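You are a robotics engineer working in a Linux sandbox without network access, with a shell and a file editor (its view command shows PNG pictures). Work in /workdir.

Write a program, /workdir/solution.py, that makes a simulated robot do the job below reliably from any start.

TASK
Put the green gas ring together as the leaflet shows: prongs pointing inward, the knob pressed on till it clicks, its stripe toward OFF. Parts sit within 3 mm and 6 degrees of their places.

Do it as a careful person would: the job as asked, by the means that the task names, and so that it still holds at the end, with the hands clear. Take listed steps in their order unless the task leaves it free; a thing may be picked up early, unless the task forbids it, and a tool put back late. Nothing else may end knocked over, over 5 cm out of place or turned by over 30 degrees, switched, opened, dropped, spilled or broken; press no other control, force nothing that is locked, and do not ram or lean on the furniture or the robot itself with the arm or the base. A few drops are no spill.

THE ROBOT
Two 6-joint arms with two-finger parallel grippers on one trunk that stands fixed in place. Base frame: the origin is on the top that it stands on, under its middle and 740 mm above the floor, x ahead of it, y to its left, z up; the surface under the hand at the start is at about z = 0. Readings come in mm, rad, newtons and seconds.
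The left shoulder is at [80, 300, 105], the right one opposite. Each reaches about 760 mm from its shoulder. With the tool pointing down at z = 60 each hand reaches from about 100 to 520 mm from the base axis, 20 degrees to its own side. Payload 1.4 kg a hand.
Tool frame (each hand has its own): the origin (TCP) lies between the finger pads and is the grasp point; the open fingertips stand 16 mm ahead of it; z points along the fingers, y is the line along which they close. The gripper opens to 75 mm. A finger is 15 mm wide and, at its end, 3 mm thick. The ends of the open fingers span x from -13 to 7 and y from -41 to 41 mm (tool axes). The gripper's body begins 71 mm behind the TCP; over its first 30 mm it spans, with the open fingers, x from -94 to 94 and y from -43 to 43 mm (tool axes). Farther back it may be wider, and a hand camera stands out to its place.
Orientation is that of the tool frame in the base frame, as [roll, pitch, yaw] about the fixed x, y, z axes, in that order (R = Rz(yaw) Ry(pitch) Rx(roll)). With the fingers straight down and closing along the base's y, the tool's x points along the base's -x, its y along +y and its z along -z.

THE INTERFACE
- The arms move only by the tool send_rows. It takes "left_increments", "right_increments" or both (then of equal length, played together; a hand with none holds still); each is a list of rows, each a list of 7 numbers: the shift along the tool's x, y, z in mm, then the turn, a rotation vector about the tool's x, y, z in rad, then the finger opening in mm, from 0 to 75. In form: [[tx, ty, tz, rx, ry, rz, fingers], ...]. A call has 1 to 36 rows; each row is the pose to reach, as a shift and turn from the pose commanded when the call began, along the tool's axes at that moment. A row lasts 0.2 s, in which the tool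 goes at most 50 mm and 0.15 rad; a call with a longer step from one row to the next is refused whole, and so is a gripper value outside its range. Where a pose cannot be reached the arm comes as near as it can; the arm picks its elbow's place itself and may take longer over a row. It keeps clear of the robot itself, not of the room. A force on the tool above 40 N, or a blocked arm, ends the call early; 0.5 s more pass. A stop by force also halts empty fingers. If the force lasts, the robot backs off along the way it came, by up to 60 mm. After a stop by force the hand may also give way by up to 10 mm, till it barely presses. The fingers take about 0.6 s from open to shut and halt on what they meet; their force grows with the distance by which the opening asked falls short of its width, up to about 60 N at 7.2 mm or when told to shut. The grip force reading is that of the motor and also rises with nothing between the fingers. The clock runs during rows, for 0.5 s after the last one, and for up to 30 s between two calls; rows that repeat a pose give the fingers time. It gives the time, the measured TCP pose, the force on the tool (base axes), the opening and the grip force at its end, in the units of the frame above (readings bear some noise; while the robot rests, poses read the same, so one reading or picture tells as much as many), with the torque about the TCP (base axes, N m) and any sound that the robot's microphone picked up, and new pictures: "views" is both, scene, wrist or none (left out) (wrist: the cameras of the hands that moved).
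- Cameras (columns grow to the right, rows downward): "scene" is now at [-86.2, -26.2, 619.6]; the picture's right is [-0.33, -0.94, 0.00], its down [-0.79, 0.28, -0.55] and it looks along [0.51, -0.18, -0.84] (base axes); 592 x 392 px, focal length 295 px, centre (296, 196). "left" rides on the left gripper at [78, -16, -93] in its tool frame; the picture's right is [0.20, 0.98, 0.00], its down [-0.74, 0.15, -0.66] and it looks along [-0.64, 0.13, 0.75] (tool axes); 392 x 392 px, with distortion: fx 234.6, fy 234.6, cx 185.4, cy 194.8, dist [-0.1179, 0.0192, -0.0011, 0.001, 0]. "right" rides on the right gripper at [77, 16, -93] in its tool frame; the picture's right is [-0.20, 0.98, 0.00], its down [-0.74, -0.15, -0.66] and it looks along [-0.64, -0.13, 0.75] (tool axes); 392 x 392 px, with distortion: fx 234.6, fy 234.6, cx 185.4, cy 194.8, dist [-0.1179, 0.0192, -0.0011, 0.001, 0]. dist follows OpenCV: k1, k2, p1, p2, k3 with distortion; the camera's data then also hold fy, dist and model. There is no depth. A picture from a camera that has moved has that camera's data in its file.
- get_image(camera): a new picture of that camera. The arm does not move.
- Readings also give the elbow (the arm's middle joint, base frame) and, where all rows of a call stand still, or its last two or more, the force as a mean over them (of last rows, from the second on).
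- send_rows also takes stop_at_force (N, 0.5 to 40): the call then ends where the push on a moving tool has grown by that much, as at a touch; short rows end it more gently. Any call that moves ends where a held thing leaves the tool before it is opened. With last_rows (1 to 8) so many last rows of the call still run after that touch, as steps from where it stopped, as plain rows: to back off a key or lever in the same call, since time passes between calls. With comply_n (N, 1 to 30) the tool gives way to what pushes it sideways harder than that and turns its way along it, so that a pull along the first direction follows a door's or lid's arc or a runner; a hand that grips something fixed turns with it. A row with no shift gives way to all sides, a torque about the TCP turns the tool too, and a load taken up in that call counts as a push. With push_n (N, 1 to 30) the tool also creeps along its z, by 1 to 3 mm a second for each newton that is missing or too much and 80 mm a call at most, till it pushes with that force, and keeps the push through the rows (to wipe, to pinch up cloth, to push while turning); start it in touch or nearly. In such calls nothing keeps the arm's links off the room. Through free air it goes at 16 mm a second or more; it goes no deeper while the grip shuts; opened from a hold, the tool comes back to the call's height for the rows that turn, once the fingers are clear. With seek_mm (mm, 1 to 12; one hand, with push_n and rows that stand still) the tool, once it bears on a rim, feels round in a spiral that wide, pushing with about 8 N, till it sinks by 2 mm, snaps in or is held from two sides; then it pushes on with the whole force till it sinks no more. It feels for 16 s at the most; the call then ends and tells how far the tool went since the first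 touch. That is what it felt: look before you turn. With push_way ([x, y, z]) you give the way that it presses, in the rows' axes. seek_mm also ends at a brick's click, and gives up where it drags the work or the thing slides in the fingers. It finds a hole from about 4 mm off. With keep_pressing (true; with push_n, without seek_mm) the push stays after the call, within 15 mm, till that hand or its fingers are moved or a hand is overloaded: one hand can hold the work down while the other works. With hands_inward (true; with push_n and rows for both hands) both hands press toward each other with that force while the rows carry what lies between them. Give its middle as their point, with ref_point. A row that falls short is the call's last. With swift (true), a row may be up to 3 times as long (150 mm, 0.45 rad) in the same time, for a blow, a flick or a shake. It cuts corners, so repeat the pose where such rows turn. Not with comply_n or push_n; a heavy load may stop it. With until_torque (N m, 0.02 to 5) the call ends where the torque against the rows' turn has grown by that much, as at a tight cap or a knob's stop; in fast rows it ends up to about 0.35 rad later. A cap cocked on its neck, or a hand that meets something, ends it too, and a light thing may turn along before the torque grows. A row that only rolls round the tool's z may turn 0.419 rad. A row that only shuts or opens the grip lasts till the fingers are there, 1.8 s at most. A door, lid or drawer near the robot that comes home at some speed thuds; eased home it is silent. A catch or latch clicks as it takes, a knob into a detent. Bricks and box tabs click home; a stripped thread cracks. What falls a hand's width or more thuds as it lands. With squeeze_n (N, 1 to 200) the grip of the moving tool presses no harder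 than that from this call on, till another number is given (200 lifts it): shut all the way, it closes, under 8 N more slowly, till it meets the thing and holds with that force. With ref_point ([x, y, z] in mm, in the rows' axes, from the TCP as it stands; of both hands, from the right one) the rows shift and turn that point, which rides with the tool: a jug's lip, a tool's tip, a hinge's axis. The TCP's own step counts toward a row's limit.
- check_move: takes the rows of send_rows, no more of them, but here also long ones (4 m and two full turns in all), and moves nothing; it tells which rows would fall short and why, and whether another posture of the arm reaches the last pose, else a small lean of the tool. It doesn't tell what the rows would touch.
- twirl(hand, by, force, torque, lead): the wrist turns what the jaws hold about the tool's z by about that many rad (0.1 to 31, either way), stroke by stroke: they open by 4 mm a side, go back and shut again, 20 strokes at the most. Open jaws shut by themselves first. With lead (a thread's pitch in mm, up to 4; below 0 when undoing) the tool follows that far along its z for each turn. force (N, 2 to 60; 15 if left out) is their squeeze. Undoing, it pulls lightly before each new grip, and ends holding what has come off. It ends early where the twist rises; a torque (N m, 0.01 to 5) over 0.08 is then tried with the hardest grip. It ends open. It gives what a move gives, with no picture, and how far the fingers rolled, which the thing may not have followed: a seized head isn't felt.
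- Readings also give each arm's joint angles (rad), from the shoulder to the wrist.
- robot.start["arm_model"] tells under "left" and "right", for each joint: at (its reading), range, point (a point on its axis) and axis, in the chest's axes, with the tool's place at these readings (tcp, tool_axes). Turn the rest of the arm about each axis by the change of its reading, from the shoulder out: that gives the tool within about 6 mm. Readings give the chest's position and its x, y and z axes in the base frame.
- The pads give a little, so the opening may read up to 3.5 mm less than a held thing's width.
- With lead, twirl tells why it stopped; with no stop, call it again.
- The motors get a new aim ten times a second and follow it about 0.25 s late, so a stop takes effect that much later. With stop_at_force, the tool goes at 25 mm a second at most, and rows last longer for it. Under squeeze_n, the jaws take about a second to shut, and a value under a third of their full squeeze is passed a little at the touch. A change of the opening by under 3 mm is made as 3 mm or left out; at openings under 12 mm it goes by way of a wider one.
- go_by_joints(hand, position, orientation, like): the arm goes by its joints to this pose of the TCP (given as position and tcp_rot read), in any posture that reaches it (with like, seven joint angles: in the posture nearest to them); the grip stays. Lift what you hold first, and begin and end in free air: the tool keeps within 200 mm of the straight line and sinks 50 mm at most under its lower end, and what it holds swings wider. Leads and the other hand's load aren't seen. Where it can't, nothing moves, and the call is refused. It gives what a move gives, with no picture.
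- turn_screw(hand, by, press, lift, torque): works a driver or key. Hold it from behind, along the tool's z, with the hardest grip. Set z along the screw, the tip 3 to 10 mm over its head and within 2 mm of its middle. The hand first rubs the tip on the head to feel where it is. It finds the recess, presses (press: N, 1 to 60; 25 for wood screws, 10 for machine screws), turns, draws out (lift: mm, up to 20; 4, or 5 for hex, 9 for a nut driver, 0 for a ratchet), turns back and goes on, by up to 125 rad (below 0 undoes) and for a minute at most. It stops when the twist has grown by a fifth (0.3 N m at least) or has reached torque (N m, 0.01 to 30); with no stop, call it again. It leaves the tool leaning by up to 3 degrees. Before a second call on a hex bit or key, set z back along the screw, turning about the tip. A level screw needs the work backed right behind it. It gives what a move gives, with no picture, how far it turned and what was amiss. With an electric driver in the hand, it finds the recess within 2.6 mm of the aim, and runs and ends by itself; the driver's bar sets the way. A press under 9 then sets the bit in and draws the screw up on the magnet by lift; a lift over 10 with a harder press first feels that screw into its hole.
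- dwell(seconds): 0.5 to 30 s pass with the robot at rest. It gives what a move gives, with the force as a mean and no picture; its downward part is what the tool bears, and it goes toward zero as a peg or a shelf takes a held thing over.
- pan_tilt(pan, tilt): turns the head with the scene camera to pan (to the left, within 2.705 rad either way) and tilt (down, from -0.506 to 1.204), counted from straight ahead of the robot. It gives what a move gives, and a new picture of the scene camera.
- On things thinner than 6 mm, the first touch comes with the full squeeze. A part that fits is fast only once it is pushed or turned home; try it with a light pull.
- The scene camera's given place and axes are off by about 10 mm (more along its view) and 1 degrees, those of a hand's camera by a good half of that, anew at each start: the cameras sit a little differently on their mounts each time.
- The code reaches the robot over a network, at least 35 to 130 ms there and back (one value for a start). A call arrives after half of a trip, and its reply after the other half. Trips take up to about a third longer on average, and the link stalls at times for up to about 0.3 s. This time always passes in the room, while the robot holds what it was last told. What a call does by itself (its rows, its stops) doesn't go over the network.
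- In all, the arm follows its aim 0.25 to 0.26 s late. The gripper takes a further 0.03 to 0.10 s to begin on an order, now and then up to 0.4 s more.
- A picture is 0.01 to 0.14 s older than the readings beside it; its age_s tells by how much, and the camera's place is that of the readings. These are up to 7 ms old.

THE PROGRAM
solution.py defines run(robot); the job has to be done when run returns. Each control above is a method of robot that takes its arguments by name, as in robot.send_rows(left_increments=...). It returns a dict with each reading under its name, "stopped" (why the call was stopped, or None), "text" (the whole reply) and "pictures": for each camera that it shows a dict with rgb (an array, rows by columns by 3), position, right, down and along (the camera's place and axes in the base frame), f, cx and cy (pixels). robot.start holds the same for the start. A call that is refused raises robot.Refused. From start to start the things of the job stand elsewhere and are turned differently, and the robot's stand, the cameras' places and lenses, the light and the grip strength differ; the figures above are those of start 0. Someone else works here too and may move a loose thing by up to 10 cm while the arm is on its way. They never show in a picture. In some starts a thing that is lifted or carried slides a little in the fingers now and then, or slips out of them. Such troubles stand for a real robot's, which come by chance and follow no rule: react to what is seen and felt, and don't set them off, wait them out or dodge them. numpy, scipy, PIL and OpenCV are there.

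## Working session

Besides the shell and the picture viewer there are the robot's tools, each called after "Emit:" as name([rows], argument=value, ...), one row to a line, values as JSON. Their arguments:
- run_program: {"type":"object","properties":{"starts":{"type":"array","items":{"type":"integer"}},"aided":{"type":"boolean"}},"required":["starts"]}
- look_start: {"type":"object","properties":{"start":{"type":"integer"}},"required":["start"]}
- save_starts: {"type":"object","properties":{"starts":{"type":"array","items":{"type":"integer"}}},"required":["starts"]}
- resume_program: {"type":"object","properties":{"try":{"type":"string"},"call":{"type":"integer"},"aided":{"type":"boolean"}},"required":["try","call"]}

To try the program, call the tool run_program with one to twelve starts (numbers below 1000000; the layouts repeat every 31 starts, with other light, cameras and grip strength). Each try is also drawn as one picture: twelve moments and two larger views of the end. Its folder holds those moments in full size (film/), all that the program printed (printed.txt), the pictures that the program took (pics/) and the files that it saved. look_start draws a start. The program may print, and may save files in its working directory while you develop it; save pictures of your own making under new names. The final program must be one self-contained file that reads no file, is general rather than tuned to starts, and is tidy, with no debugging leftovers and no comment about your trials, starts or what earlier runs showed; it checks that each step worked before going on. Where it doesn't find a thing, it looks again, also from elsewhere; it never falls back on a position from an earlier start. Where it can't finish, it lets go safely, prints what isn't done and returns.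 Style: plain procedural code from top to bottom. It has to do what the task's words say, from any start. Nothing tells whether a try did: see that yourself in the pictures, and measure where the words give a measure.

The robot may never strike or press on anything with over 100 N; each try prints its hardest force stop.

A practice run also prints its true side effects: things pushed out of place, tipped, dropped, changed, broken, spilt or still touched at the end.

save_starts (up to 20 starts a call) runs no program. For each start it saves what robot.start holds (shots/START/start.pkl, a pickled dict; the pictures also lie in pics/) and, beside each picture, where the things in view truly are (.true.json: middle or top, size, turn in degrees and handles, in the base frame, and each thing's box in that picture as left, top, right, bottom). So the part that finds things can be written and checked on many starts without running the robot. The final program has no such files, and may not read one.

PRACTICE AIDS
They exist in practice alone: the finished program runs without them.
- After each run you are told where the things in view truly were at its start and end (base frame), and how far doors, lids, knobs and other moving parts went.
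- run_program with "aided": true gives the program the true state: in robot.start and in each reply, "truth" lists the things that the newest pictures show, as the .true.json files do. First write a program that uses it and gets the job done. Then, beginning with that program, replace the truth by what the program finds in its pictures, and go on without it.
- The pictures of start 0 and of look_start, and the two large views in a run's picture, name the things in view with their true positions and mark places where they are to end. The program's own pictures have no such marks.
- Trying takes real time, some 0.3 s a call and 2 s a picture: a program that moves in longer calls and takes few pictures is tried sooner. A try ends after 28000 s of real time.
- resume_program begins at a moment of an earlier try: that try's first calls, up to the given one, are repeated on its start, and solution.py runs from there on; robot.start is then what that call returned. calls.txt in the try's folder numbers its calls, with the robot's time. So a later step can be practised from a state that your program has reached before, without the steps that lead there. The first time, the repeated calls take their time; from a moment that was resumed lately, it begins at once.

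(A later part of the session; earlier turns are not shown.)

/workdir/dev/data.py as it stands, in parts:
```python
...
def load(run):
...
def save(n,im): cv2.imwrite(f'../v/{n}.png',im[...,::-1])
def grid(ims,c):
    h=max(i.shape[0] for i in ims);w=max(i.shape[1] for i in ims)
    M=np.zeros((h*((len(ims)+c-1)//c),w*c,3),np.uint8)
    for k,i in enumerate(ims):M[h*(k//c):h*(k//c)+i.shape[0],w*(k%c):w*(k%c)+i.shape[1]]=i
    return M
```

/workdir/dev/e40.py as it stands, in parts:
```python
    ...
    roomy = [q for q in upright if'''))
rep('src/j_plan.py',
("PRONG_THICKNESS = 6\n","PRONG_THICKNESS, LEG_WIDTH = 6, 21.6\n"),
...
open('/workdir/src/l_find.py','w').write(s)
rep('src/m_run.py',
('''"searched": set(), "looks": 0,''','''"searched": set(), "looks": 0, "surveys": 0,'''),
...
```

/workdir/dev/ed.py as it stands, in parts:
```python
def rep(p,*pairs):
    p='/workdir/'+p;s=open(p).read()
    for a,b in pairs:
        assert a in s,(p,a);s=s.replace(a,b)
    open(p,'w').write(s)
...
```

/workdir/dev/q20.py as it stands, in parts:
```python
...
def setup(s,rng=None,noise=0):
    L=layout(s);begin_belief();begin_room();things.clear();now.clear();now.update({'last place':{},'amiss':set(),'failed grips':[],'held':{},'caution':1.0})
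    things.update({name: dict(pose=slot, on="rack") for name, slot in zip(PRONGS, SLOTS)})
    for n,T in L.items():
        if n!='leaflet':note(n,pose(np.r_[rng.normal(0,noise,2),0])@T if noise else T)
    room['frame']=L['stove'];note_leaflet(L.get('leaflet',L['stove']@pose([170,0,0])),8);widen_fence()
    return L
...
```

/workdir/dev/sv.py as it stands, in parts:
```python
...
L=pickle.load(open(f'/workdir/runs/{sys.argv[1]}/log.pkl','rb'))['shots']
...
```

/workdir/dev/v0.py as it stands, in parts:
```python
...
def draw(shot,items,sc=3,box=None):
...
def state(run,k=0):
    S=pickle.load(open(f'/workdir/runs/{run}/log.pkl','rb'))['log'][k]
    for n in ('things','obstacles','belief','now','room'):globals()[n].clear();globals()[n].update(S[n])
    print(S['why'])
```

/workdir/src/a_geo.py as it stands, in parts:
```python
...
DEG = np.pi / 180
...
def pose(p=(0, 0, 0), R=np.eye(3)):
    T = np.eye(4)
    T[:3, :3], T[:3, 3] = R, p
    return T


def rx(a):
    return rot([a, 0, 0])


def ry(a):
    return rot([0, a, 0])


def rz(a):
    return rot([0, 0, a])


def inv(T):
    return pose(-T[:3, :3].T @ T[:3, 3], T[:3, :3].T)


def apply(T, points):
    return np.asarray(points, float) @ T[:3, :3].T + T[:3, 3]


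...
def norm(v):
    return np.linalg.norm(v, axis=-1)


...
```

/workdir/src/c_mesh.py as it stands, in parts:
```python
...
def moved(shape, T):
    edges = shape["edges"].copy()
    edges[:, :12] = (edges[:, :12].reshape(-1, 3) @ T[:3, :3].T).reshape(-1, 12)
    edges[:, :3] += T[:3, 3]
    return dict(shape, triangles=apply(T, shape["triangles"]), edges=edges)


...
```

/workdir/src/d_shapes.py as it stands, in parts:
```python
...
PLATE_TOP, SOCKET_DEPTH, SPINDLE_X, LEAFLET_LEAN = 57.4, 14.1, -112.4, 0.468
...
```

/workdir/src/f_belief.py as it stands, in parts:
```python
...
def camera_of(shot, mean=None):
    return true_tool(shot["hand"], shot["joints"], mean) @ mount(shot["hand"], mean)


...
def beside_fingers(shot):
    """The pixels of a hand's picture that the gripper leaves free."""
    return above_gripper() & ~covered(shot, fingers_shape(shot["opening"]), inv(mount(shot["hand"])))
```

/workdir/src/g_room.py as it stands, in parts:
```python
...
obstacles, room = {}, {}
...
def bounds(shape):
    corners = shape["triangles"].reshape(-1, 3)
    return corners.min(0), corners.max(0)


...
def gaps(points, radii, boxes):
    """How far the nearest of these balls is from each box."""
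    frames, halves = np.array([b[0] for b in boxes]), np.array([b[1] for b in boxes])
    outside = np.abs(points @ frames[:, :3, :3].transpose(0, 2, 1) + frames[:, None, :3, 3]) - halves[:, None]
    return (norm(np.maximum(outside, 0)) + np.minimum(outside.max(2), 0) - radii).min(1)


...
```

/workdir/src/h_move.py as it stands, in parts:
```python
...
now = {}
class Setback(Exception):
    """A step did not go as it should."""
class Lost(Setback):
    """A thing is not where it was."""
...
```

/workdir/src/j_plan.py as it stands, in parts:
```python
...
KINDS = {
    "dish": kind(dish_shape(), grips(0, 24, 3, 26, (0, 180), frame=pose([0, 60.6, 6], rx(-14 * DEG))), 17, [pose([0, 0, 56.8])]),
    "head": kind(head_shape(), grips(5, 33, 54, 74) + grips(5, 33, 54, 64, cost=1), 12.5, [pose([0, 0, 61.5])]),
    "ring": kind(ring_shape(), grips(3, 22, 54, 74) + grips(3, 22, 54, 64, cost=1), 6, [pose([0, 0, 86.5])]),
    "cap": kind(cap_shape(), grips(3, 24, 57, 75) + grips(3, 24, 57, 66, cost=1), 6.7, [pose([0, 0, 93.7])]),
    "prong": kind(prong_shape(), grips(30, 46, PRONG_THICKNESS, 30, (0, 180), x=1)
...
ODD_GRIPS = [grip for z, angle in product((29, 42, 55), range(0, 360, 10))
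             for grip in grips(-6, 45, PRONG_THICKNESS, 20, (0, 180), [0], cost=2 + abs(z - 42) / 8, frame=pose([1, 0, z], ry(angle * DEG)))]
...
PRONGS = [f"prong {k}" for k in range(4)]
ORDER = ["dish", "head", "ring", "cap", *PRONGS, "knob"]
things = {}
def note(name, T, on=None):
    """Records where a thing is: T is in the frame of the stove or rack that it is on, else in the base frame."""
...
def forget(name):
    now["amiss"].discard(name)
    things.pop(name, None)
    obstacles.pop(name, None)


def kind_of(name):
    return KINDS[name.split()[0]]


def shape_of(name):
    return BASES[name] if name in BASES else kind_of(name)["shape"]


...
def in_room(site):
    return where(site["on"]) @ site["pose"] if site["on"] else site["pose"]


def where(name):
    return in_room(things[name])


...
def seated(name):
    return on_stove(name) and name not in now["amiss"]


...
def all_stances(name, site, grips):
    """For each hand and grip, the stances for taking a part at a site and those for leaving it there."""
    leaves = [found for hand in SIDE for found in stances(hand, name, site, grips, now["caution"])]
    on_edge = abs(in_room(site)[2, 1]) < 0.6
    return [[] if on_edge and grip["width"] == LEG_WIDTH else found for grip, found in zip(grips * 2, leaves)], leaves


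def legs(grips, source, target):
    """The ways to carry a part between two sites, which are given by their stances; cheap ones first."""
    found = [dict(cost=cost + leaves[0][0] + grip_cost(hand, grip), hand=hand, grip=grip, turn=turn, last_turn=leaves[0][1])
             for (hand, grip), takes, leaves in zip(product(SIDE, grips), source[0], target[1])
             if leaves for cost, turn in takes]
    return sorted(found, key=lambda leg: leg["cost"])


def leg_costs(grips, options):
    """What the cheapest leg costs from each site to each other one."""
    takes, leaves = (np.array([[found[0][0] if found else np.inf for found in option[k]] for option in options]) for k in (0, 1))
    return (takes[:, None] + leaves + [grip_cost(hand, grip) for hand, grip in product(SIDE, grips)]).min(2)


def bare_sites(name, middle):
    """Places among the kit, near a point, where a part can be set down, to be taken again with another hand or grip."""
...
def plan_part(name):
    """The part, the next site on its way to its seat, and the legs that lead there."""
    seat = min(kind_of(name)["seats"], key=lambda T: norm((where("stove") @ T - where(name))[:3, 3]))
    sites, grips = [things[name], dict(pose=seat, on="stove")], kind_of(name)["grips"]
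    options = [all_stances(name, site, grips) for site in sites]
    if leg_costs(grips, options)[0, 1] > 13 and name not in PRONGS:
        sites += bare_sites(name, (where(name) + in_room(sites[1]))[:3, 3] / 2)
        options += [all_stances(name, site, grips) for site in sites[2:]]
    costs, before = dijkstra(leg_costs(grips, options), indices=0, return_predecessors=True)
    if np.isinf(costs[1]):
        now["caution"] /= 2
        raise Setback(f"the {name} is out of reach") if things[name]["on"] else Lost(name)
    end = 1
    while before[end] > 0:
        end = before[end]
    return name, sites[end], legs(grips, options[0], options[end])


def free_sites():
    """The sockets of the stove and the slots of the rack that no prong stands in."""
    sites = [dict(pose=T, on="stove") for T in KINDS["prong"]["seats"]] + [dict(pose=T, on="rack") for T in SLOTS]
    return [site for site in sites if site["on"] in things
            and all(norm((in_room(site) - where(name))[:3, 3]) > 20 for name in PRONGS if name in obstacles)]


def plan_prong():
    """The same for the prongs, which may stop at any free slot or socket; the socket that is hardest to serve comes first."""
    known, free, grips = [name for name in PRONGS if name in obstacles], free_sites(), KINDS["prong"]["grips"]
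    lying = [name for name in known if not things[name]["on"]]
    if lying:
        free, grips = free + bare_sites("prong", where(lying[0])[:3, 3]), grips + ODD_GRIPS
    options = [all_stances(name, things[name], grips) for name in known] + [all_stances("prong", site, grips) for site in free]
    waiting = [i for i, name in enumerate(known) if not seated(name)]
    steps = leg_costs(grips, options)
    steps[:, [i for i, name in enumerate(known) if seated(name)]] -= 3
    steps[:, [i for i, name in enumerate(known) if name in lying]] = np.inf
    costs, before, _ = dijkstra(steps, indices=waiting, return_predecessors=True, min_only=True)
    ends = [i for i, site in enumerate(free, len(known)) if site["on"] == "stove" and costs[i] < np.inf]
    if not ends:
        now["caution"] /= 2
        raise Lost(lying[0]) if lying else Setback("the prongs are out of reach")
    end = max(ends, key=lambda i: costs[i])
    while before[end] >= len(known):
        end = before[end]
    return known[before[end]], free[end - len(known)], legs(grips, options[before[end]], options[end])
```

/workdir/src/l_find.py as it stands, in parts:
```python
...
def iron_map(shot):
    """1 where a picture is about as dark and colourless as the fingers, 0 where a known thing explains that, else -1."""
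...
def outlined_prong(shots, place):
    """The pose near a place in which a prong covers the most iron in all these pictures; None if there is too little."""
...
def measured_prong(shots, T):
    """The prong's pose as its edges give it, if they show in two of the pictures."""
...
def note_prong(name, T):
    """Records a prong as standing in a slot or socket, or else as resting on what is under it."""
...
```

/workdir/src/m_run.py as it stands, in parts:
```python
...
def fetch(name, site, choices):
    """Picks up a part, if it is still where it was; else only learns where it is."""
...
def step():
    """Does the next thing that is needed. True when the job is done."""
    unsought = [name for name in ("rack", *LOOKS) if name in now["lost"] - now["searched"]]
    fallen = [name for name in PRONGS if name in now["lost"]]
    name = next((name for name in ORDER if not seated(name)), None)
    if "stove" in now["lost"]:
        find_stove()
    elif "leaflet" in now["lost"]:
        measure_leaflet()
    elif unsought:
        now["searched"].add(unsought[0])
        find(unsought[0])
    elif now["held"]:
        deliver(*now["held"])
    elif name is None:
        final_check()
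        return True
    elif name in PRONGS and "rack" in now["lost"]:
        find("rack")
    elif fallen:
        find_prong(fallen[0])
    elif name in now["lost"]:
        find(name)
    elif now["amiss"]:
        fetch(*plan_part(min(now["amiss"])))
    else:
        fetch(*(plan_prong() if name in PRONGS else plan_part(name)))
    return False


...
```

```bash
cd /workdir/dev; export OMP_NUM_THREADS=1 OPENBLAS_NUM_THREADS=1; cat > q31.py <<'E'
from q20 import *
import resource
def rest_pose(k,xy,yaw,z=0):
    R=[np.eye(3),ry(57.7*DEG),ry(-np.pi/2),rx(np.pi/2),rx(-np.pi/2)][k]
    low,high=bounds(moved(shape_of('prong'),pose(R=R)))
    return pose([*xy,z],rz(yaw))@pose(-np.r_[(low+high)[:2]/2,low[2]],R)
rng=np.random.default_rng(int(sys.argv[1]))
for trial in range(int(sys.argv[2])):
    s=int(rng.integers(31));L=setup(s)
    if s==16:continue
    for n in ORDER[:4]:note(n,kind_of(n)['seats'][0],'stove')
    cnt=int(rng.integers(4));perm=rng.permutation(4)
    for i in range(cnt):note(PRONGS[i],KINDS['prong']['seats'][perm[i]],'stove')
    name=PRONGS[cnt];forget(name)
    for _ in range(100):
        f=rng.uniform(0,1);p=(f*where('rack')[:2,3]+(1-f)*where('stove')[:2,3])+rng.normal(0,50,2)
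        onplate=rng.random()<0.25
        if onplate:p=apply(where('stove'),[-105,rng.choice([-55,55]),0])[:2];break
        if gaps(np.r_[p,10][None],45,[obstacles[n] for n in things if n in obstacles]).min()>0:break
    k=int(rng.choice([1,1,2,3,4]))
    note(name,rest_pose(k,p,rng.uniform(-np.pi,np.pi),PLATE_TOP*onplate))
    t='';t0=time.time()
    for it in range(6):
        if sum(map(seated,PRONGS))>cnt and all(things[n]['on'] for n in PRONGS):break
        try:m,site,lg=plan_prong()
        except Setback as e:
            t+=' FAIL(%s)'%e;break
        g=lg[0]['grip'];h=in_room(things[m])@g['pose'];h2=in_room(site)@g['pose']
        t+=' [%s %s w%d lean%d>%d c%.0f ->%s]'%(m[-1],lg[0]['hand'][0],g['width'],np.arccos(-h[2,2])/DEG,np.arccos(-h2[2,2])/DEG,lg[0]['cost']-5,site['on'] or np.round(in_room(site)[2,:3],1));note(m,site['pose'],site['on'])
    print(s,cnt,'plate' if onplate else 'table',['foot','roof','back','flat','flat'][k],t,'%.0fs'%(time.time()-t0),resource.getrusage(0).ru_maxrss//1024,flush=True)
E
(timeout 500 python3 q31.py 0 16 > o0.txt 2>&1 & timeout 500 python3 q31.py 1 16 > o1.txt 2>&1; wait); cat o0.txt o1.txt
```

```text
26 2 plate flat  [3 r w6 lean22>22 c2 ->[0. 0. 1.]] [3 r w6 lean15>15 c2 ->stove] FAIL(lost sight of the prong 2) 71s 407
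19 1 plate flat  [0 l w6 lean7>7 c2 ->stove] [3 l w6 lean10>10 c5 ->stove] [2 l w6 lean7>7 c2 ->stove] FAIL(lost sight of the prong 1) 90s 407
13 2 plate flat  [2 l w21 lean29>59 c6 ->stove] 21s 407
30 1 plate flat  [0 l w6 lean15>15 c2 ->stove] [2 r w6 lean15>15 c2 ->stove] [2 l w6 lean15>15 c2 ->stove] [3 r w6 lean10>10 c5 ->stove] FAIL(lost sight of the prong 1) 119s 407
22 0 plate roof  [1 r w6 lean7>7 c2 ->[0. 0. 1.]] [1 r w6 lean18>18 c3 ->stove] [2 r w6 lean7>7 c2 ->[0. 0. 1.]] [2 l w6 lean29>29 c4 ->stove] [3 r w6 lean7>7 c1 ->[0. 0. 1.]] [3 r w6 lean29>29 c3 ->stove] 148s 407
14 2 plate roof  [3 l w6 lean7>7 c1 ->[0. 0. 1.]] [3 l w6 lean0>0 c2 ->stove] [2 l w6 lean7>50 c4 ->[0. 0. 1.]] [2 l w6 lean7>7 c2 ->stove] 80s 406
1 1 table flat  [2 l w6 lean0>0 c3 ->stove] [3 l w6 lean0>0 c2 ->stove] [2 l w6 lean0>0 c3 ->stove] [1 l w21 lean30>59 c6 ->stove] 19s 406
4 1 plate flat  [0 l w6 lean18>18 c5 ->stove] [2 r w6 lean7>7 c2 ->[0. 0. 1.]] [2 l w6 lean0>0 c1 ->[0. 0. 1.]] [2 l w6 lean22>22 c5 ->stove] [3 r w6 lean0>0 c2 ->[0. 0. 1.]] [3 r w6 lean7>7 c2 ->stove] 168s 406
6 2 plate flat  [3 r w6 lean0>0 c2 ->stove] [1 r w6 lean15>15 c2 ->stove] [2 l w21 lean29>59 c6 ->stove] 83s 406
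20 1 plate flat  [0 l w6 lean7>7 c2 ->stove] [2 l w6 lean0>0 c3 ->stove] [3 r w6 lean22>22 c2 ->stove] FAIL(lost sight of the prong 1) 84s 406
27 3 plate roof  [2 l w6 lean0>0 c5 ->stove] [3 l w6 lean2>59 c4 ->stove] 38s 406
```

```bash
cd /workdir/dev; export OMP_NUM_THREADS=1 OPENBLAS_NUM_THREADS=1; cat ed.py; cat > e41.py <<'E'
from ed import *
rep('src/j_plan.py',
('''    """The part, the next site on its way to its seat, and the legs that lead there."""
    seat = min(kind_of(name)["seats"], key=lambda T: norm((where("stove") @ T - where(name))[:3, 3]))
    sites, grips = [things[name], dict(pose=seat, on="stove")], kind_of(name)["grips"]
    options = [all_stances(name, site, grips) for site in sites]
    if leg_costs(grips, options)[0, 1] > 13 and name not in PRONGS:
        sites += bare_sites(name, (where(name) + in_room(sites[1]))[:3, 3] / 2)
        options += [all_stances(name, site, grips) for site in sites[2:]]
    costs, before = dijkstra(leg_costs(grips, options), indices=0, return_predecessors=True)
    if np.isinf(costs[1]):
        now["caution"] /= 2
        raise Setback(f"the {name} is out of reach") if things[name]["on"] else Lost(name)
    end = 1
''','''    """The part, the next site on its way to its seat, and the legs that lead there. A fallen prong may be stood anywhere."""
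    seat = min(kind_of(name)["seats"], key=lambda T: norm((where("stove") @ T - where(name))[:3, 3]))
    goals, grips = [dict(pose=seat, on="stove")], kind_of(name)["grips"]
    if name in PRONGS and not things[name]["on"]:
        goals, grips = free_sites(), grips + ODD_GRIPS
    sites = [things[name], *goals]
    options = [all_stances(name, site, grips) for site in sites]
    if leg_costs(grips, options)[0, 1:].min() > 14 and not (name in PRONGS and things[name]["on"]):
        sites += bare_sites(name, (where(name) + where("stove") @ seat)[:3, 3] / 2)
        options += [all_stances(name, site, grips) for site in sites[len(options):]]
    costs, before = dijkstra(leg_costs(grips, options), indices=0, return_predecessors=True)
    end = 1 + costs[1:1 + len(goals)].argmin()
    if np.isinf(costs[end]):
        now["caution"] /= 2
        raise Setback(f"the {name} is out of reach") if things[name]["on"] else Lost(name)
'''),
('''    known, free, grips = [name for name in PRONGS if name in obstacles], free_sites(), KINDS["prong"]["grips"]
    lying = [name for name in known if not things[name]["on"]]
    if lying:
        free, grips = free + bare_sites("prong", where(lying[0])[:3, 3]), grips + ODD_GRIPS
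    options = [all_stances(name, things[name], grips) for name in known] + [all_stances("prong", site, grips) for site in free]
    waiting = [i for i, name in enumerate(known) if not seated(name)]
    steps = leg_costs(grips, options)
    steps[:, [i for i, name in enumerate(known) if seated(name)]] -= 3
    steps[:, [i for i, name in enumerate(known) if name in lying]] = np.inf
    costs, before, _ = dijkstra(steps, indices=waiting, return_predecessors=True, min_only=True)
    ends = [i for i, site in enumerate(free, len(known)) if site["on"] == "stove" and costs[i] < np.inf]
    if not ends:
        now["caution"] /= 2
        raise Lost(lying[0]) if lying else Setback("the prongs are out of reach")
    end = max(ends, key=lambda i: costs[i])
    while before[end] >= len(known):
        end = before[end]
    return known[before[end]], free[end - len(known)], legs(grips, options[before[end]], options[end])
''','''    free, grips = free_sites(), KINDS["prong"]["grips"]
    options = [all_stances(name, things[name], grips) for name in PRONGS] + [all_stances("prong", site, grips) for site in free]
    waiting = [i for i, name in enumerate(PRONGS) if not seated(name)]
    steps = leg_costs(grips, options)
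    steps[:, [i for i, name in enumerate(PRONGS) if seated(name)]] -= 3
    costs, before, _ = dijkstra(steps, indices=waiting, return_predecessors=True, min_only=True)
    ends = [i for i, site in enumerate(free, len(PRONGS)) if site["on"] == "stove" and costs[i] < np.inf]
    if not ends:
        now["caution"] /= 2
        raise Setback("the prongs are out of reach")
    end = max(ends, key=lambda i: costs[i])
    while before[end] >= len(PRONGS):
        end = before[end]
    return PRONGS[before[end]], free[end - len(PRONGS)], legs(grips, options[before[end]], options[end])
'''))
rep('src/m_run.py',
('''    elif now["amiss"]:
        fetch(*plan_part(min(now["amiss"])))
''','''    elif astray := [name for name in PRONGS if not things[name]["on"]] + sorted(now["amiss"]):
        fetch(*plan_part(astray[0]))
'''))
E
python3 e41.py; sed -i 's/try:m,site,lg=plan_prong()/try:m,site,lg=plan_part(name)/; s/if sum(map(seated,PRONGS))>cnt and all/if all/' q31.py
(timeout 500 python3 q31.py 0 30 > o0.txt 2>&1 & timeout 500 python3 q31.py 1 30 > o1.txt 2>&1; wait); cat o0.txt o1.txt
```

```text
def rep(p,*pairs):
    p='/workdir/'+p;s=open(p).read()
    for a,b in pairs:
        assert a in s,(p,a);s=s.replace(a,b)
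    open(p,'w').write(s)
def cut(p,a,b,new):
    p='/workdir/'+p;s=open(p).read();i=s.index(a);j=s.index(b,i) if b else len(s)
    open(p,'w').write(s[:i]+new+s[j:])
26 2 plate flat  FAIL(lost sight of the prong 2) 21s 391
19 1 plate flat  [1 l w21 lean0>0 c6 ->[ 0. -1.  0.]] [1 l w21 lean29>59 c6 ->stove] 20s 391
13 2 plate flat  [2 l w21 lean29>59 c6 ->stove] 1s 391
30 1 plate flat  FAIL(lost sight of the prong 1) 23s 391
22 0 plate roof  [0 l w6 lean23>34 c3 ->stove] 1s 391
26 2 table back  [2 r w6 lean10>10 c5 ->[1. 0. 0.]] [2 r w6 lean40>50 c3 ->[0. 0. 1.]] [2 r w6 lean15>15 c2 ->stove] 46s 391
29 0 plate roof  [0 r w6 lean38>18 c2 ->stove] 1s 391
26 1 plate flat  [1 r w21 lean37>53 c7 ->[0. 0. 1.]] [1 r w6 lean15>15 c1 ->rack] 21s 391
8 2 plate roof  [2 l w6 lean41>15 c2 ->stove] 1s 391
20 3 plate back  [3 l w6 lean40>50 c5 ->[0. 0. 1.]] [3 l w6 lean15>15 c1 ->stove] 24s 392
9 0 plate flat  [0 l w21 lean37>53 c9 ->[0. 0. 1.]] [0 l w6 lean7>7 c1 ->stove] 17s 392
17 3 plate flat  FAIL(lost sight of the prong 3) 29s 392
22 1 table roof  [1 r w6 lean2>59 c3 ->stove] 1s 392
9 0 plate flat  [0 l w21 lean0>0 c5 ->[ 0. -1.  0.]] [0 l w21 lean29>59 c6 ->stove] 23s 392
30 2 plate roof  [2 l w6 lean7>50 c4 ->[0. 0. 1.]] [2 l w6 lean7>7 c2 ->stove] 25s 392
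22 0 table flat  [0 r w21 lean29>59 c6 ->stove] 1s 392
13 3 plate flat  [3 l w21 lean0>0 c5 ->[0. 1. 0.]] [3 l w21 lean29>59 c6 ->stove] 27s 392
29 2 plate roof  [2 r w6 lean2>59 c4 ->stove] 1s 392
18 3 plate flat  [3 l w21 lean0>0 c5 ->[0. 1. 0.]] [3 l w21 lean37>53 c7 ->rack] 21s 392
0 1 plate flat  [1 r w21 lean0>0 c5 ->[0. 1. 0.]] [1 r w21 lean29>59 c6 ->stove] 27s 392
3 2 plate roof  [2 l w6 lean7>50 c4 ->[0. 0. 1.]] [2 l w6 lean10>10 c2 ->stove] 19s 392
29 1 plate back  [1 r w6 lean44>46 c8 ->stove] 1s 392
28 0 table roof  [0 r w6 lean34>22 c2 ->stove] 1s 392
14 0 table flat  [0 l w21 lean37>53 c7 ->[0. 0. 1.]] [0 l w6 lean7>7 c1 ->stove] 23s 392
14 0 plate flat  FAIL(lost sight of the prong 0) 26s 392
2 1 plate roof  [1 l w6 lean30>26 c4 ->rack] 1s 392
8 2 plate flat  [2 l w21 lean29>59 c7 ->stove] 1s 392
9 3 plate flat  [3 l w21 lean0>0 c7 ->[ 0. -1.  0.]] [3 l w21 lean37>53 c7 ->[0. 0. 1.]] [3 l w6 lean7>7 c1 ->stove] 38s 392
4 3 plate roof  [3 l w6 lean23>34 c5 ->rack] 1s 392
14 2 plate roof  [2 l w6 lean2>59 c4 ->rack] 1s 93
1 1 table flat  [1 l w21 lean30>59 c6 ->stove] 1s 93
4 1 plate flat  [1 l w21 lean0>0 c7 ->[0. 1. 0.]] [1 l w21 lean37>53 c7 ->[0. 0. 1.]] [1 l w6 lean7>7 c1 ->stove] 64s 392
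6 2 plate flat  [2 r w21 lean37>53 c7 ->[0. 0. 1.]] [2 r w6 lean15>15 c2 ->stove] 30s 392
20 1 plate flat  [1 l w21 lean0>0 c7 ->[0. 1. 0.]] [1 l w21 lean37>53 c7 ->stove] 22s 392
27 3 plate roof  [3 l w6 lean2>59 c4 ->rack] 1s 392
6 0 plate roof  [0 r w6 lean2>59 c5 ->stove] 1s 392
8 3 plate flat  [3 r w21 lean37>53 c7 ->[0. 0. 1.]] [3 r w6 lean7>7 c1 ->rack] 35s 392
18 0 plate flat  [0 l w21 lean18>18 c9 ->[0. 1. 0.]] [0 l w21 lean29>59 c6 ->stove] 21s 392
30 3 plate roof  [3 r w6 lean23>34 c4 ->rack] 1s 392
4 0 plate roof  [0 l w6 lean2>59 c6 ->stove] 1s 392
2 1 plate roof  [1 l w6 lean47>10 c2 ->stove] 1s 392
2 3 plate flat  [3 l w21 lean0>0 c5 ->[0. 1. 0.]] [3 l w21 lean37>53 c7 ->rack] 17s 392
3 0 plate flat  FAIL(lost sight of the prong 0) 27s 392
0 0 plate roof  [0 r w6 lean38>18 c2 ->stove] 1s 392
13 2 plate flat  FAIL(lost sight of the prong 2) 27s 392
4 0 plate roof  [0 r w6 lean49>7 c5 ->stove] 1s 392
25 2 plate flat  [2 l w21 lean18>18 c7 ->[ 0. -1.  0.]] [2 l w21 lean37>53 c7 ->[0. 0. 1.]] [2 l w6 lean7>7 c1 ->stove] 43s 392
24 0 plate back  [0 l w6 lean10>10 c6 ->[1. 0. 0.]] [0 l w6 lean44>46 c7 ->stove] 27s 392
15 1 plate flat  [1 l w21 lean30>59 c7 ->stove] 1s 392
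19 2 plate flat  [2 l w21 lean29>59 c7 ->stove] 1s 392
17 2 plate flat  [2 r w21 lean37>53 c7 ->stove] 1s 392
18 1 plate roof  [1 l w6 lean2>59 c4 ->rack] 1s 392
11 1 plate flat  [1 l w21 lean29>59 c14 ->stove] 23s 392
26 1 plate roof  [1 r w6 lean2>59 c4 ->rack] 1s 392
13 0 plate flat  FAIL(lost sight of the prong 0) 30s 392
26 3 plate roof  [3 r w6 lean30>26 c2 ->[0. 0. 1.]] [3 r w6 lean15>15 c1 ->rack] 32s 392
2 0 plate flat  [0 l w21 lean29>59 c8 ->stove] 1s 392
```

```bash
cd /workdir/dev; export OMP_NUM_THREADS=1 OPENBLAS_NUM_THREADS=1; ls ../runs | tail -50 | tr '\n' ' '; cat tr.sh; cat sv.py; for r in 026_start34 027_start6 028_start97; do echo == $r; grep -n "SETBACK\|DROP" ../runs/$r/trace.txt | cut -c1-400; done
```

```text
022_start57 023_start32 023_start34 023_start47 023_start48 024_start32 024_start34 024_start48 025_start32 025_start34 025_start47 025_start48 025_start57 025_start65 025_start70 025_start79 026_start13 026_start19 026_start32 026_start34 026_start47 026_start48 026_start57 026_start70 027_start11 027_start14 027_start15 027_start2 027_start20 027_start23 027_start5 027_start6 027_start65 027_start70 027_start79 027_start9 028_start100 028_start103 028_start105 028_start114 028_start115 028_start117 028_start118 028_start119 028_start122 028_start93 028_start94 028_start97 029_start0 029_start13 #!/bin/bash
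# tr.sh RUN from to [all]
awk -v a=$2 -v b=$3 '{n=substr($2,2)+0} n>=a&&n<=b' /workdir/runs/$1/trace.txt | { if [ -z "$4" ]; then grep -v "settle\|   fit"; else cat; fi; } | sed -E 's/(left|right) joints allow a turn about the tool.s z of: \[[^]]*\] \|?//; s/the commanded pose is now the measured one//g; s/the (left|right) tool went since the first touch/went/g' | grep -v "STOP stopped in row 3" | cut -c1-${W:-170}
from v0 import *
import sys
L=pickle.load(open(f'/workdir/runs/{sys.argv[1]}/log.pkl','rb'))['shots']
ids=[int(a) for a in sys.argv[2:] if a.lstrip('-').isdigit()];raw='raw' in sys.argv
sc=2 if len(ids)<=6 else 1.5 if len(ids)<=9 else 1
ims=[]
for i in ids:
    x=L[i];s=dict(x['shot']);s['rgb']=(255*(s['rgb']/255)**.75).astype(np.uint8)
    im=draw(s,[] if raw else [(f['shape'],f['fit']['pose'] if f['fit'] else f['guess'],f['blockers'],f.get('free')) for f in x['fits']],sc,(20,0,372,290) if 'hand' in s else None)
    cv2.putText(im,str(i),(5,20),0,.7,(255,255,0),2);ims.append(im)
save('a',grid(ims,{1:1,2:2,4:2}.get(len(ids),3 if len(ids)<=9 else 5)))
== 026_start34
798:1192 #159 SETBACK the left arm was stopped: stopped in row 8 (left hand): the held thing left the tool; the commanded pose is now the measured one
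== 027_start6
7:72 #11 SETBACK lost sight of the stove
296:528 #79 SETBACK the right arm was stopped: stopped in row 11 (right hand): the held thing left the tool; the commanded pose is now the measured one
== 028_start97
138:327 #45 SETBACK lost sight of the ring
548:890 #113 SETBACK the prong 1 does not go into its place
630:954 #123 SETBACK the fingers do not come round the prong 1
825:1179 #150 SETBACK the prong 1 does not go into its place
1054:1429 #179 SETBACK the prong 1 does not go into its place
1286:1689 #208 SETBACK the prong 1 does not go into its place
1817:2271 #256 SETBACK the prong 1 does not go into its place
```

```bash
cd /workdir/dev; export OMP_NUM_THREADS=1 OPENBLAS_NUM_THREADS=1; cat > q32.py <<'E'
from v0 import *
import sys
def trace(*a):print(*a)
run,k,ids=sys.argv[1],int(sys.argv[2]),[int(a) for a in sys.argv[3:]]
state(run,k);L=pickle.load(open(f'/workdir/runs/{run}/log.pkl','rb'))['shots']
room.setdefault('kit',[])
for h in list(now['held']):print(now['held'][h]['name']);now['held'].pop(h)
for n in PRONGS:
    if n in things and not things[n]['on']:forget(n)
shots=[]
for i in ids:
    s=dict(L[i]['shot']);s['camera']=camera_of(s);s['free']=beside_fingers(s);shots.append(s)
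    print(i,s['hand'],s['camera'][:3,3].round(),s['camera'][:3,2].round(2))
tr=[t for i in ids for t in L[i]['truth'] or [] if 'prong' in t['name']]
tr=[t for t in tr if t.get('tilt',0)>15]
print(tr[-1:])
place=np.array(tr[-1]['centre'])*[1,1,0]+[20,-15,0] if tr else (L[ids[0]-1]['tool'][:3,3]*[1,1,0])
t0=time.time();T=outlined_prong(shots,place);print(time.time()-t0)
U=measured_prong(shots,T) if T is not None else None;print(time.time()-t0)
for X in (T,U):
    if X is not None:print(apply(X,sum(bounds(shape_of('prong')))/2),np.arccos(X[2,2])/DEG,X[2,:3])
if U is not None:
    now['lost']=set();note_prong('prong x',U);print(things['prong x']['pose'][:3,3]-U[:3,3])
ims=[]
for s in shots:
    ims.append(draw(s,[(shape_of('prong'),inv(camera_of(s))@X) for X in [U if U is not None else T] if X is not None],1.4,(0,0,392,292)))
for s in shots:ims.append(cv2.resize(np.dstack([np.uint8(127*(iron_map(s)+1))]*3)[:292],ims[0].shape[1::-1]))
save('a',grid(ims,len(shots)))
E
python3 sv.py 026_start34 160 161 162 163 164 165 166 167 168 raw
```

```text
(no output)
```

View /workdir/v/a.png

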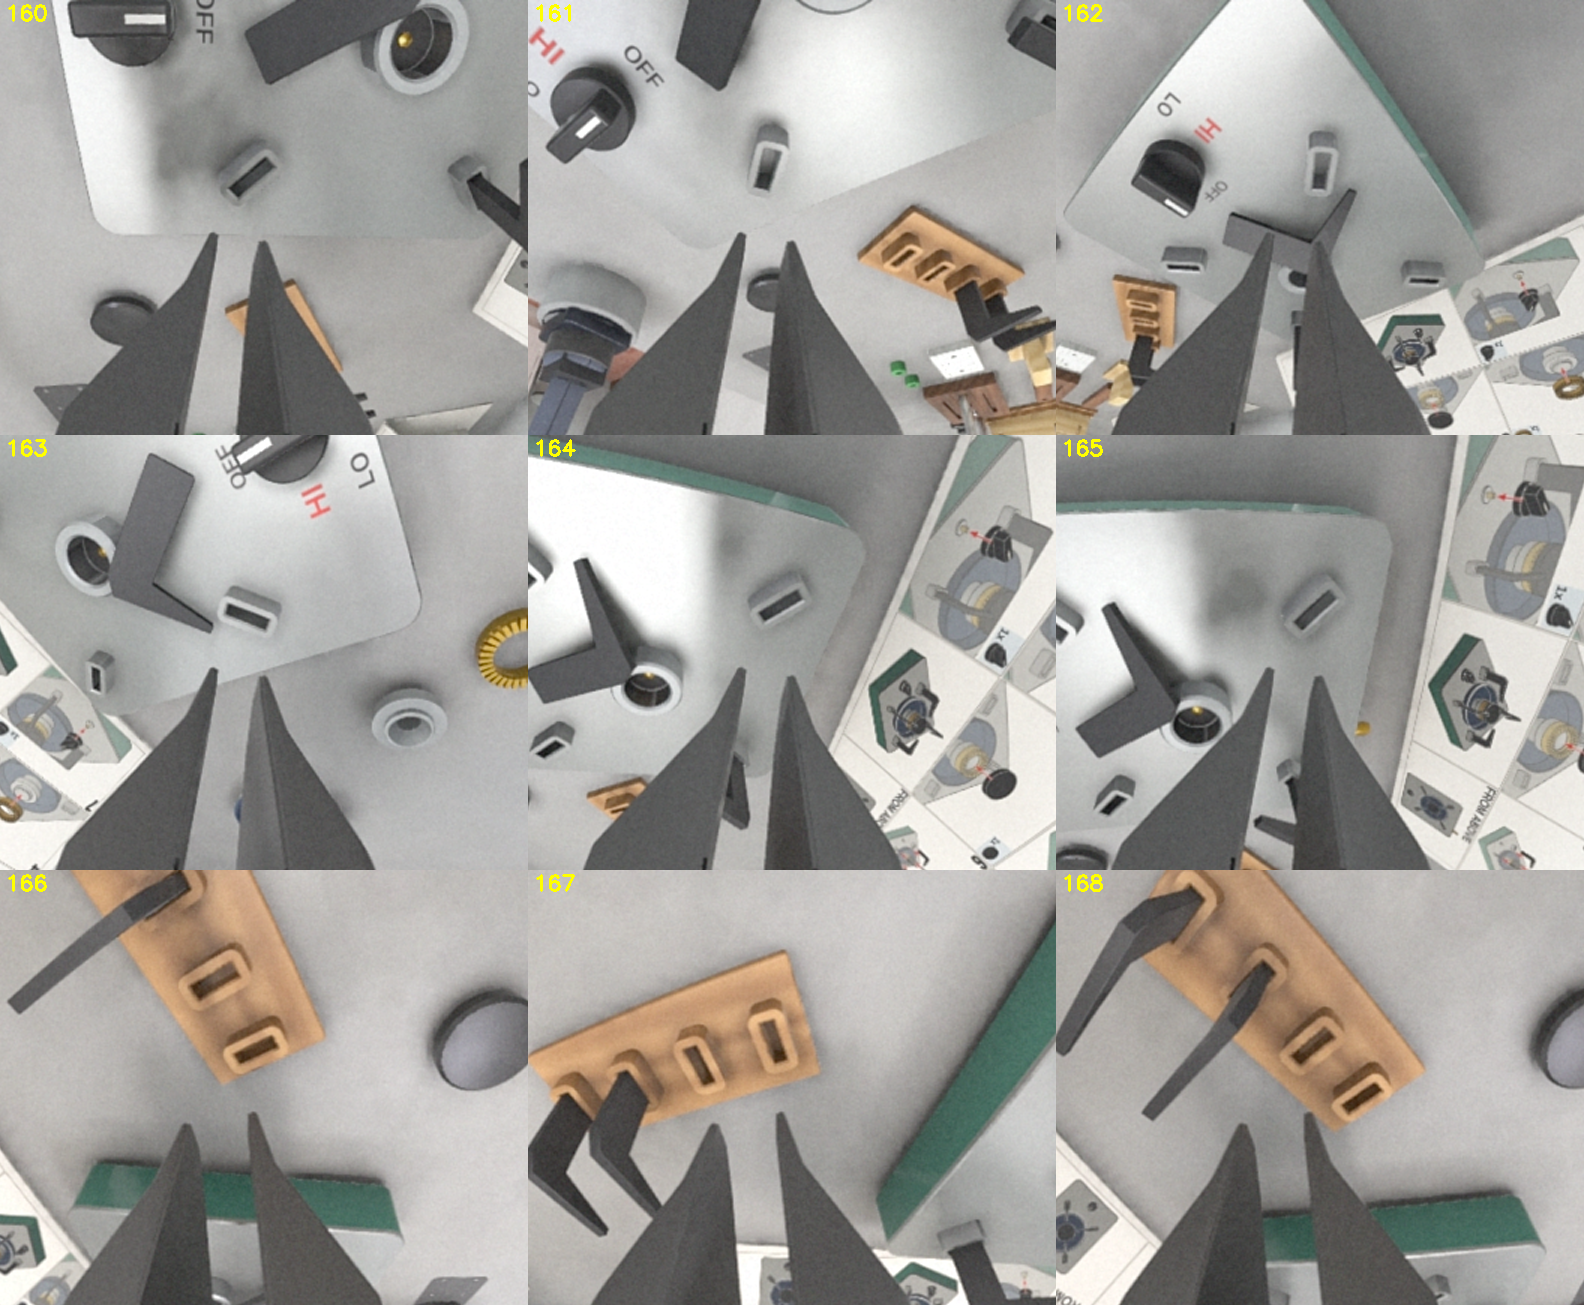

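```bash
cd /workdir/dev; export OMP_NUM_THREADS=1 OPENBLAS_NUM_THREADS=1; python3 q32.py 026_start34 0 162 163 164
```

```text
the left arm was stopped: stopped in row 8 (left hand): the held thing left the tool; the commanded pose is now the measured one
prong 1
162 left [195. 258. 223.] [ 0.58 -0.59 -0.56]
163 left [199. 130. 233.] [ 0.53  0.5  -0.69]
164 left [357. 248. 232.] [ 0.25 -0.7  -0.67]
[{'name': 'iron pot prong', 'centre': [296.0, 136.0, 63.0], 'size': [62.0, 6.0, 68.0], 'yaw': -66.0, 'tilt': 77, 'foot_top_z': [42.0, 84.0]}]
2.5888330936431885
3.063354730606079
[296.4  139.87  54.23] 76.73470249248886 [-0.17  0.96  0.23]
[293.21 139.4   62.5 ] 74.69908988562032 [-0.26  0.93  0.26]
[0.   0.   5.29]
```

View /workdir/v/a.png

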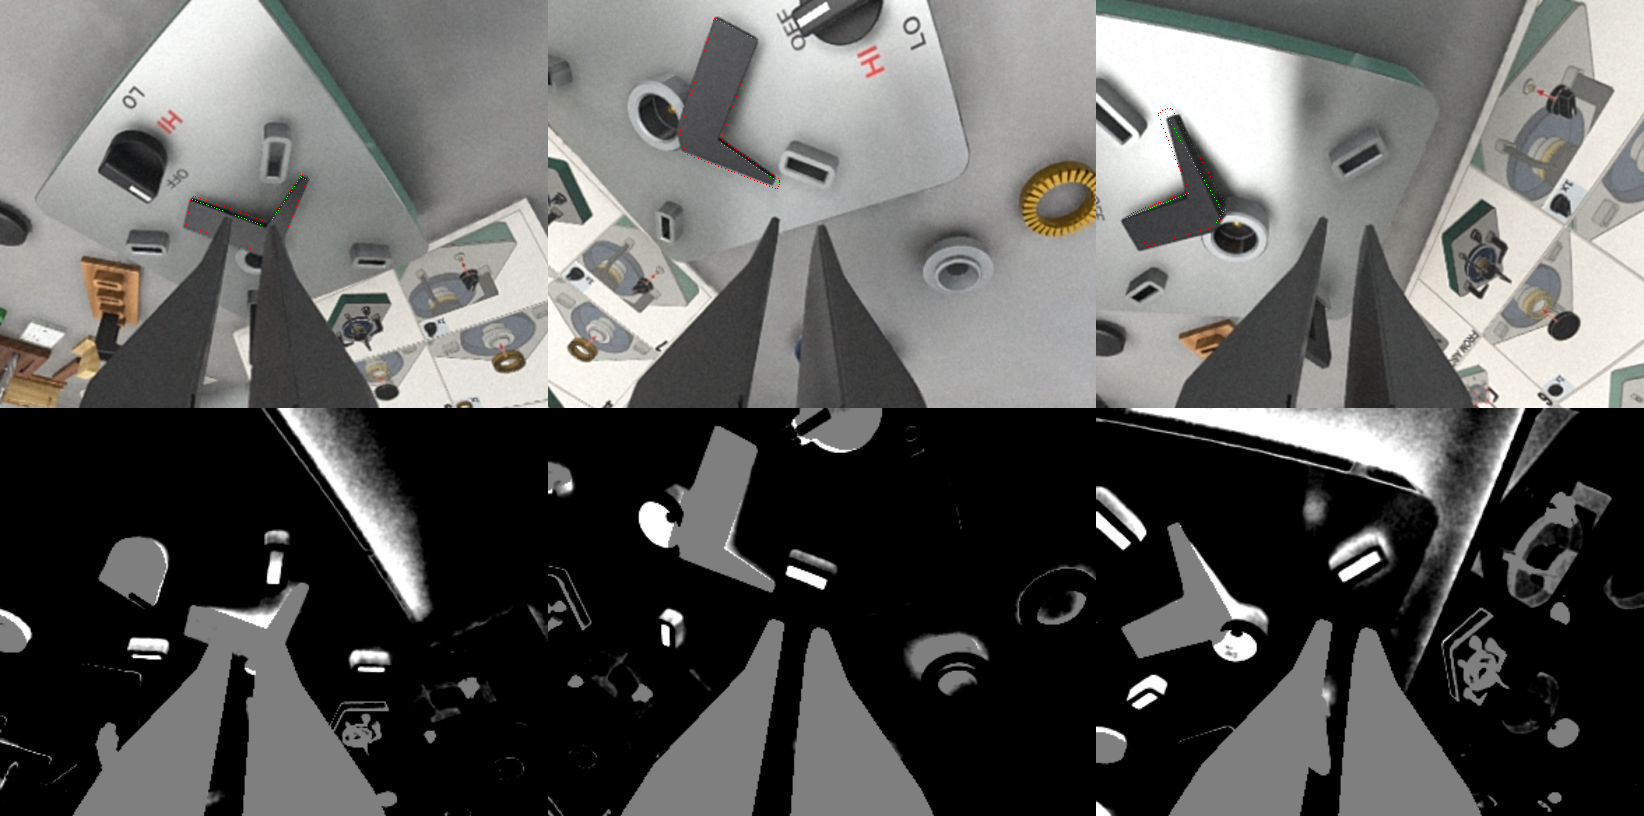

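```bash
cd /workdir/dev; export OMP_NUM_THREADS=1 OPENBLAS_NUM_THREADS=1; sed -i 's/^def trace(\*a):print(\*a)/import v0;v0.trace=print/' q32.py; for a in "026_start34 0 162 163 164" "026_start34 0 162 163 165" "026_start34 0 160 163 165" "026_start34 0 162 164 165"; do python3 q32.py $a | tail -7; done; python3 sv.py 027_start6 80 81 82 83 84 85 86 87 88 raw
```

```text
  outlined 3510 2.7624988135602115
3.743013620376587
  measured [np.float64(0.55), np.float64(0.59), None] [ 1.53 10.07 -1.82 -0.03 -0.05 -0.11]
4.137819766998291
[296.4  139.87  54.23] 76.73470249248886 [-0.17  0.96  0.23]
[293.21 139.4   62.5 ] 74.69908988562032 [-0.26  0.93  0.26]
[0.   0.   5.29]
  outlined 3144 2.759075229593287
3.349937915802002
  measured [np.float64(0.51), np.float64(0.57), None] [ 2.87  8.83 -0.78 -0.07 -0.03 -0.17]
3.891150712966919
[295.9  138.23  55.01] 78.00513243996183 [-0.1   0.97  0.21]
[293.19 139.25  62.4 ] 73.84507955148777 [-0.26  0.93  0.28]
[0.   0.   5.57]
  outlined 3306 2.977087505386071
3.6130082607269287
  measured [np.float64(0.7), np.float64(0.69), np.float64(0.63)] [ 1.07  3.89 -0.01 -0.03  0.01 -0.06]
3.9618453979492188
[293.09 135.92  62.8 ] 81.24383313424241 [-0.29  0.94  0.15]
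[291.25 137.87  65.85] 79.72742282106874 [-0.35  0.92  0.18]
[ 0.    0.   -0.29]
165 left [364. 232. 231.] [ 0.15 -0.64 -0.75]
[{'name': 'iron pot prong', 'centre': [296.0, 136.0, 63.0], 'size': [62.0, 6.0, 68.0], 'yaw': -66.0, 'tilt': 77, 'foot_top_z': [42.0, 84.0]}]
  outlined 6917 2.7927893123959535
2.19706130027771
  measured [None, None, None] [0. 0. 0. 0. 0. 0.]
2.5821492671966553
[288.72 129.8   46.67] 101.1210746619014 [-0.31  0.93 -0.19]
```

View /workdir/v/a.png

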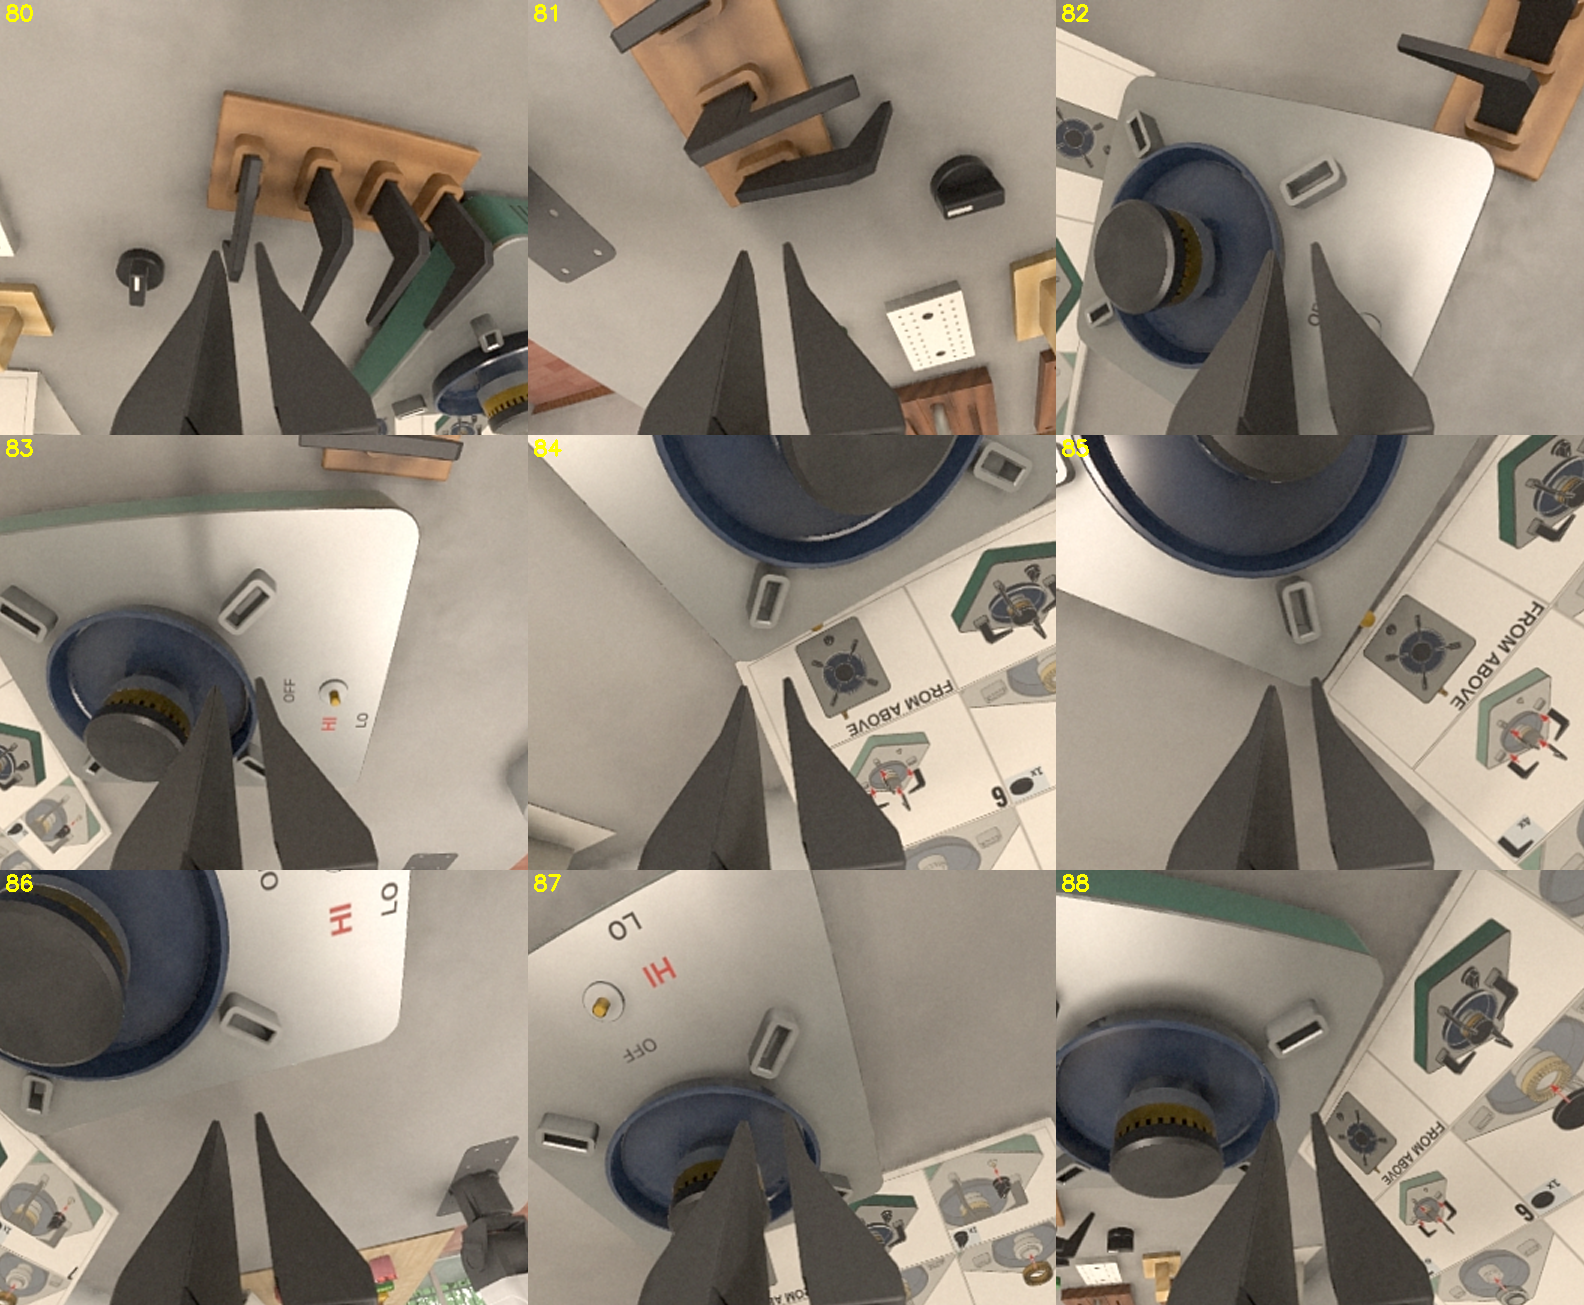

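```bash
cd /workdir/runs; for d in 0[1-2]*; do f=$d/trace.txt; [ -f $f ] || continue; awk -v d=$d '/ LEG /{leg=$4" "$5} /left the tool|has left the fingers/&&/SETBACK/{print d,$1,$2,leg}' $f; done; echo; ls -d 0* | wc -l; for d in 02[0-8]*; do f=$d/trace.txt; [ -f $f ] || continue; echo -n "$d:$(grep -c ' LEG ' $f)/$(grep -c 'SLID' $f)/$(awk '/FELT/&&$4>4' $f | wc -l) "; done
```

```text
022_start47 4788 #478 prong 3
025_start34 194 #29 dish left
025_start65 292 #39 head left
025_start65 327 #45 head left
026_start34 1192 #159 prong 1
027_start6 528 #79 prong 3
028_start115 334 #47 ring left

99
020_start0:0/0/0 020_start1:0/0/0 020_start16:0/0/0 020_start17:0/0/0 020_start26:0/0/0 020_start7:0/0/0 021_start17:7/0/0 021_start18:9/3/0 021_start26:7/5/0 021_start3:6/7/0 022_start32:8/3/0 022_start34:6/93/0 022_start47:6/17/0 022_start48:9/47/0 022_start49:12/11/0 022_start57:33/2/0 023_start32:5/0/0 023_start34:7/0/0 023_start47:5/0/0 023_start48:2/0/0 024_start32:3/0/0 024_start34:4/0/0 024_start48:4/0/0 025_start32:11/2/0 025_start34:10/3/0 025_start47:13/0/0 025_start48:11/2/0 025_start57:12/2/0 025_start65:3/1/0 025_start70:11/0/0 025_start79:9/1/0 026_start13:6/0/0 026_start19:7/0/0 026_start32:5/0/0 026_start34:5/1/0 026_start47:5/1/0 026_start48:6/0/0 026_start57:7/3/0 026_start70:6/0/0 027_start11:9/0/0 027_start14:11/3/1 027_start15:10/0/1 027_start2:12/1/0 027_start20:2/0/0 027_start23:12/1/0 027_start5:10/0/0 027_start6:5/2/0 027_start65:13/1/1 027_start70:11/1/0 027_start79:11/3/0 027_start9:10/1/0 028_start100:2/1/0 028_start103:9/0/0 028_start105:11/0/0 028_start114:11/0/0 028_start115:11/1/0 028_start117:9/0/0 028_start118:4/0/0 028_start119:12/1/0 028_start122:11/0/0 028_start93:12/0/0 028_start94:11/1/0 028_start97:12/4/5 
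```

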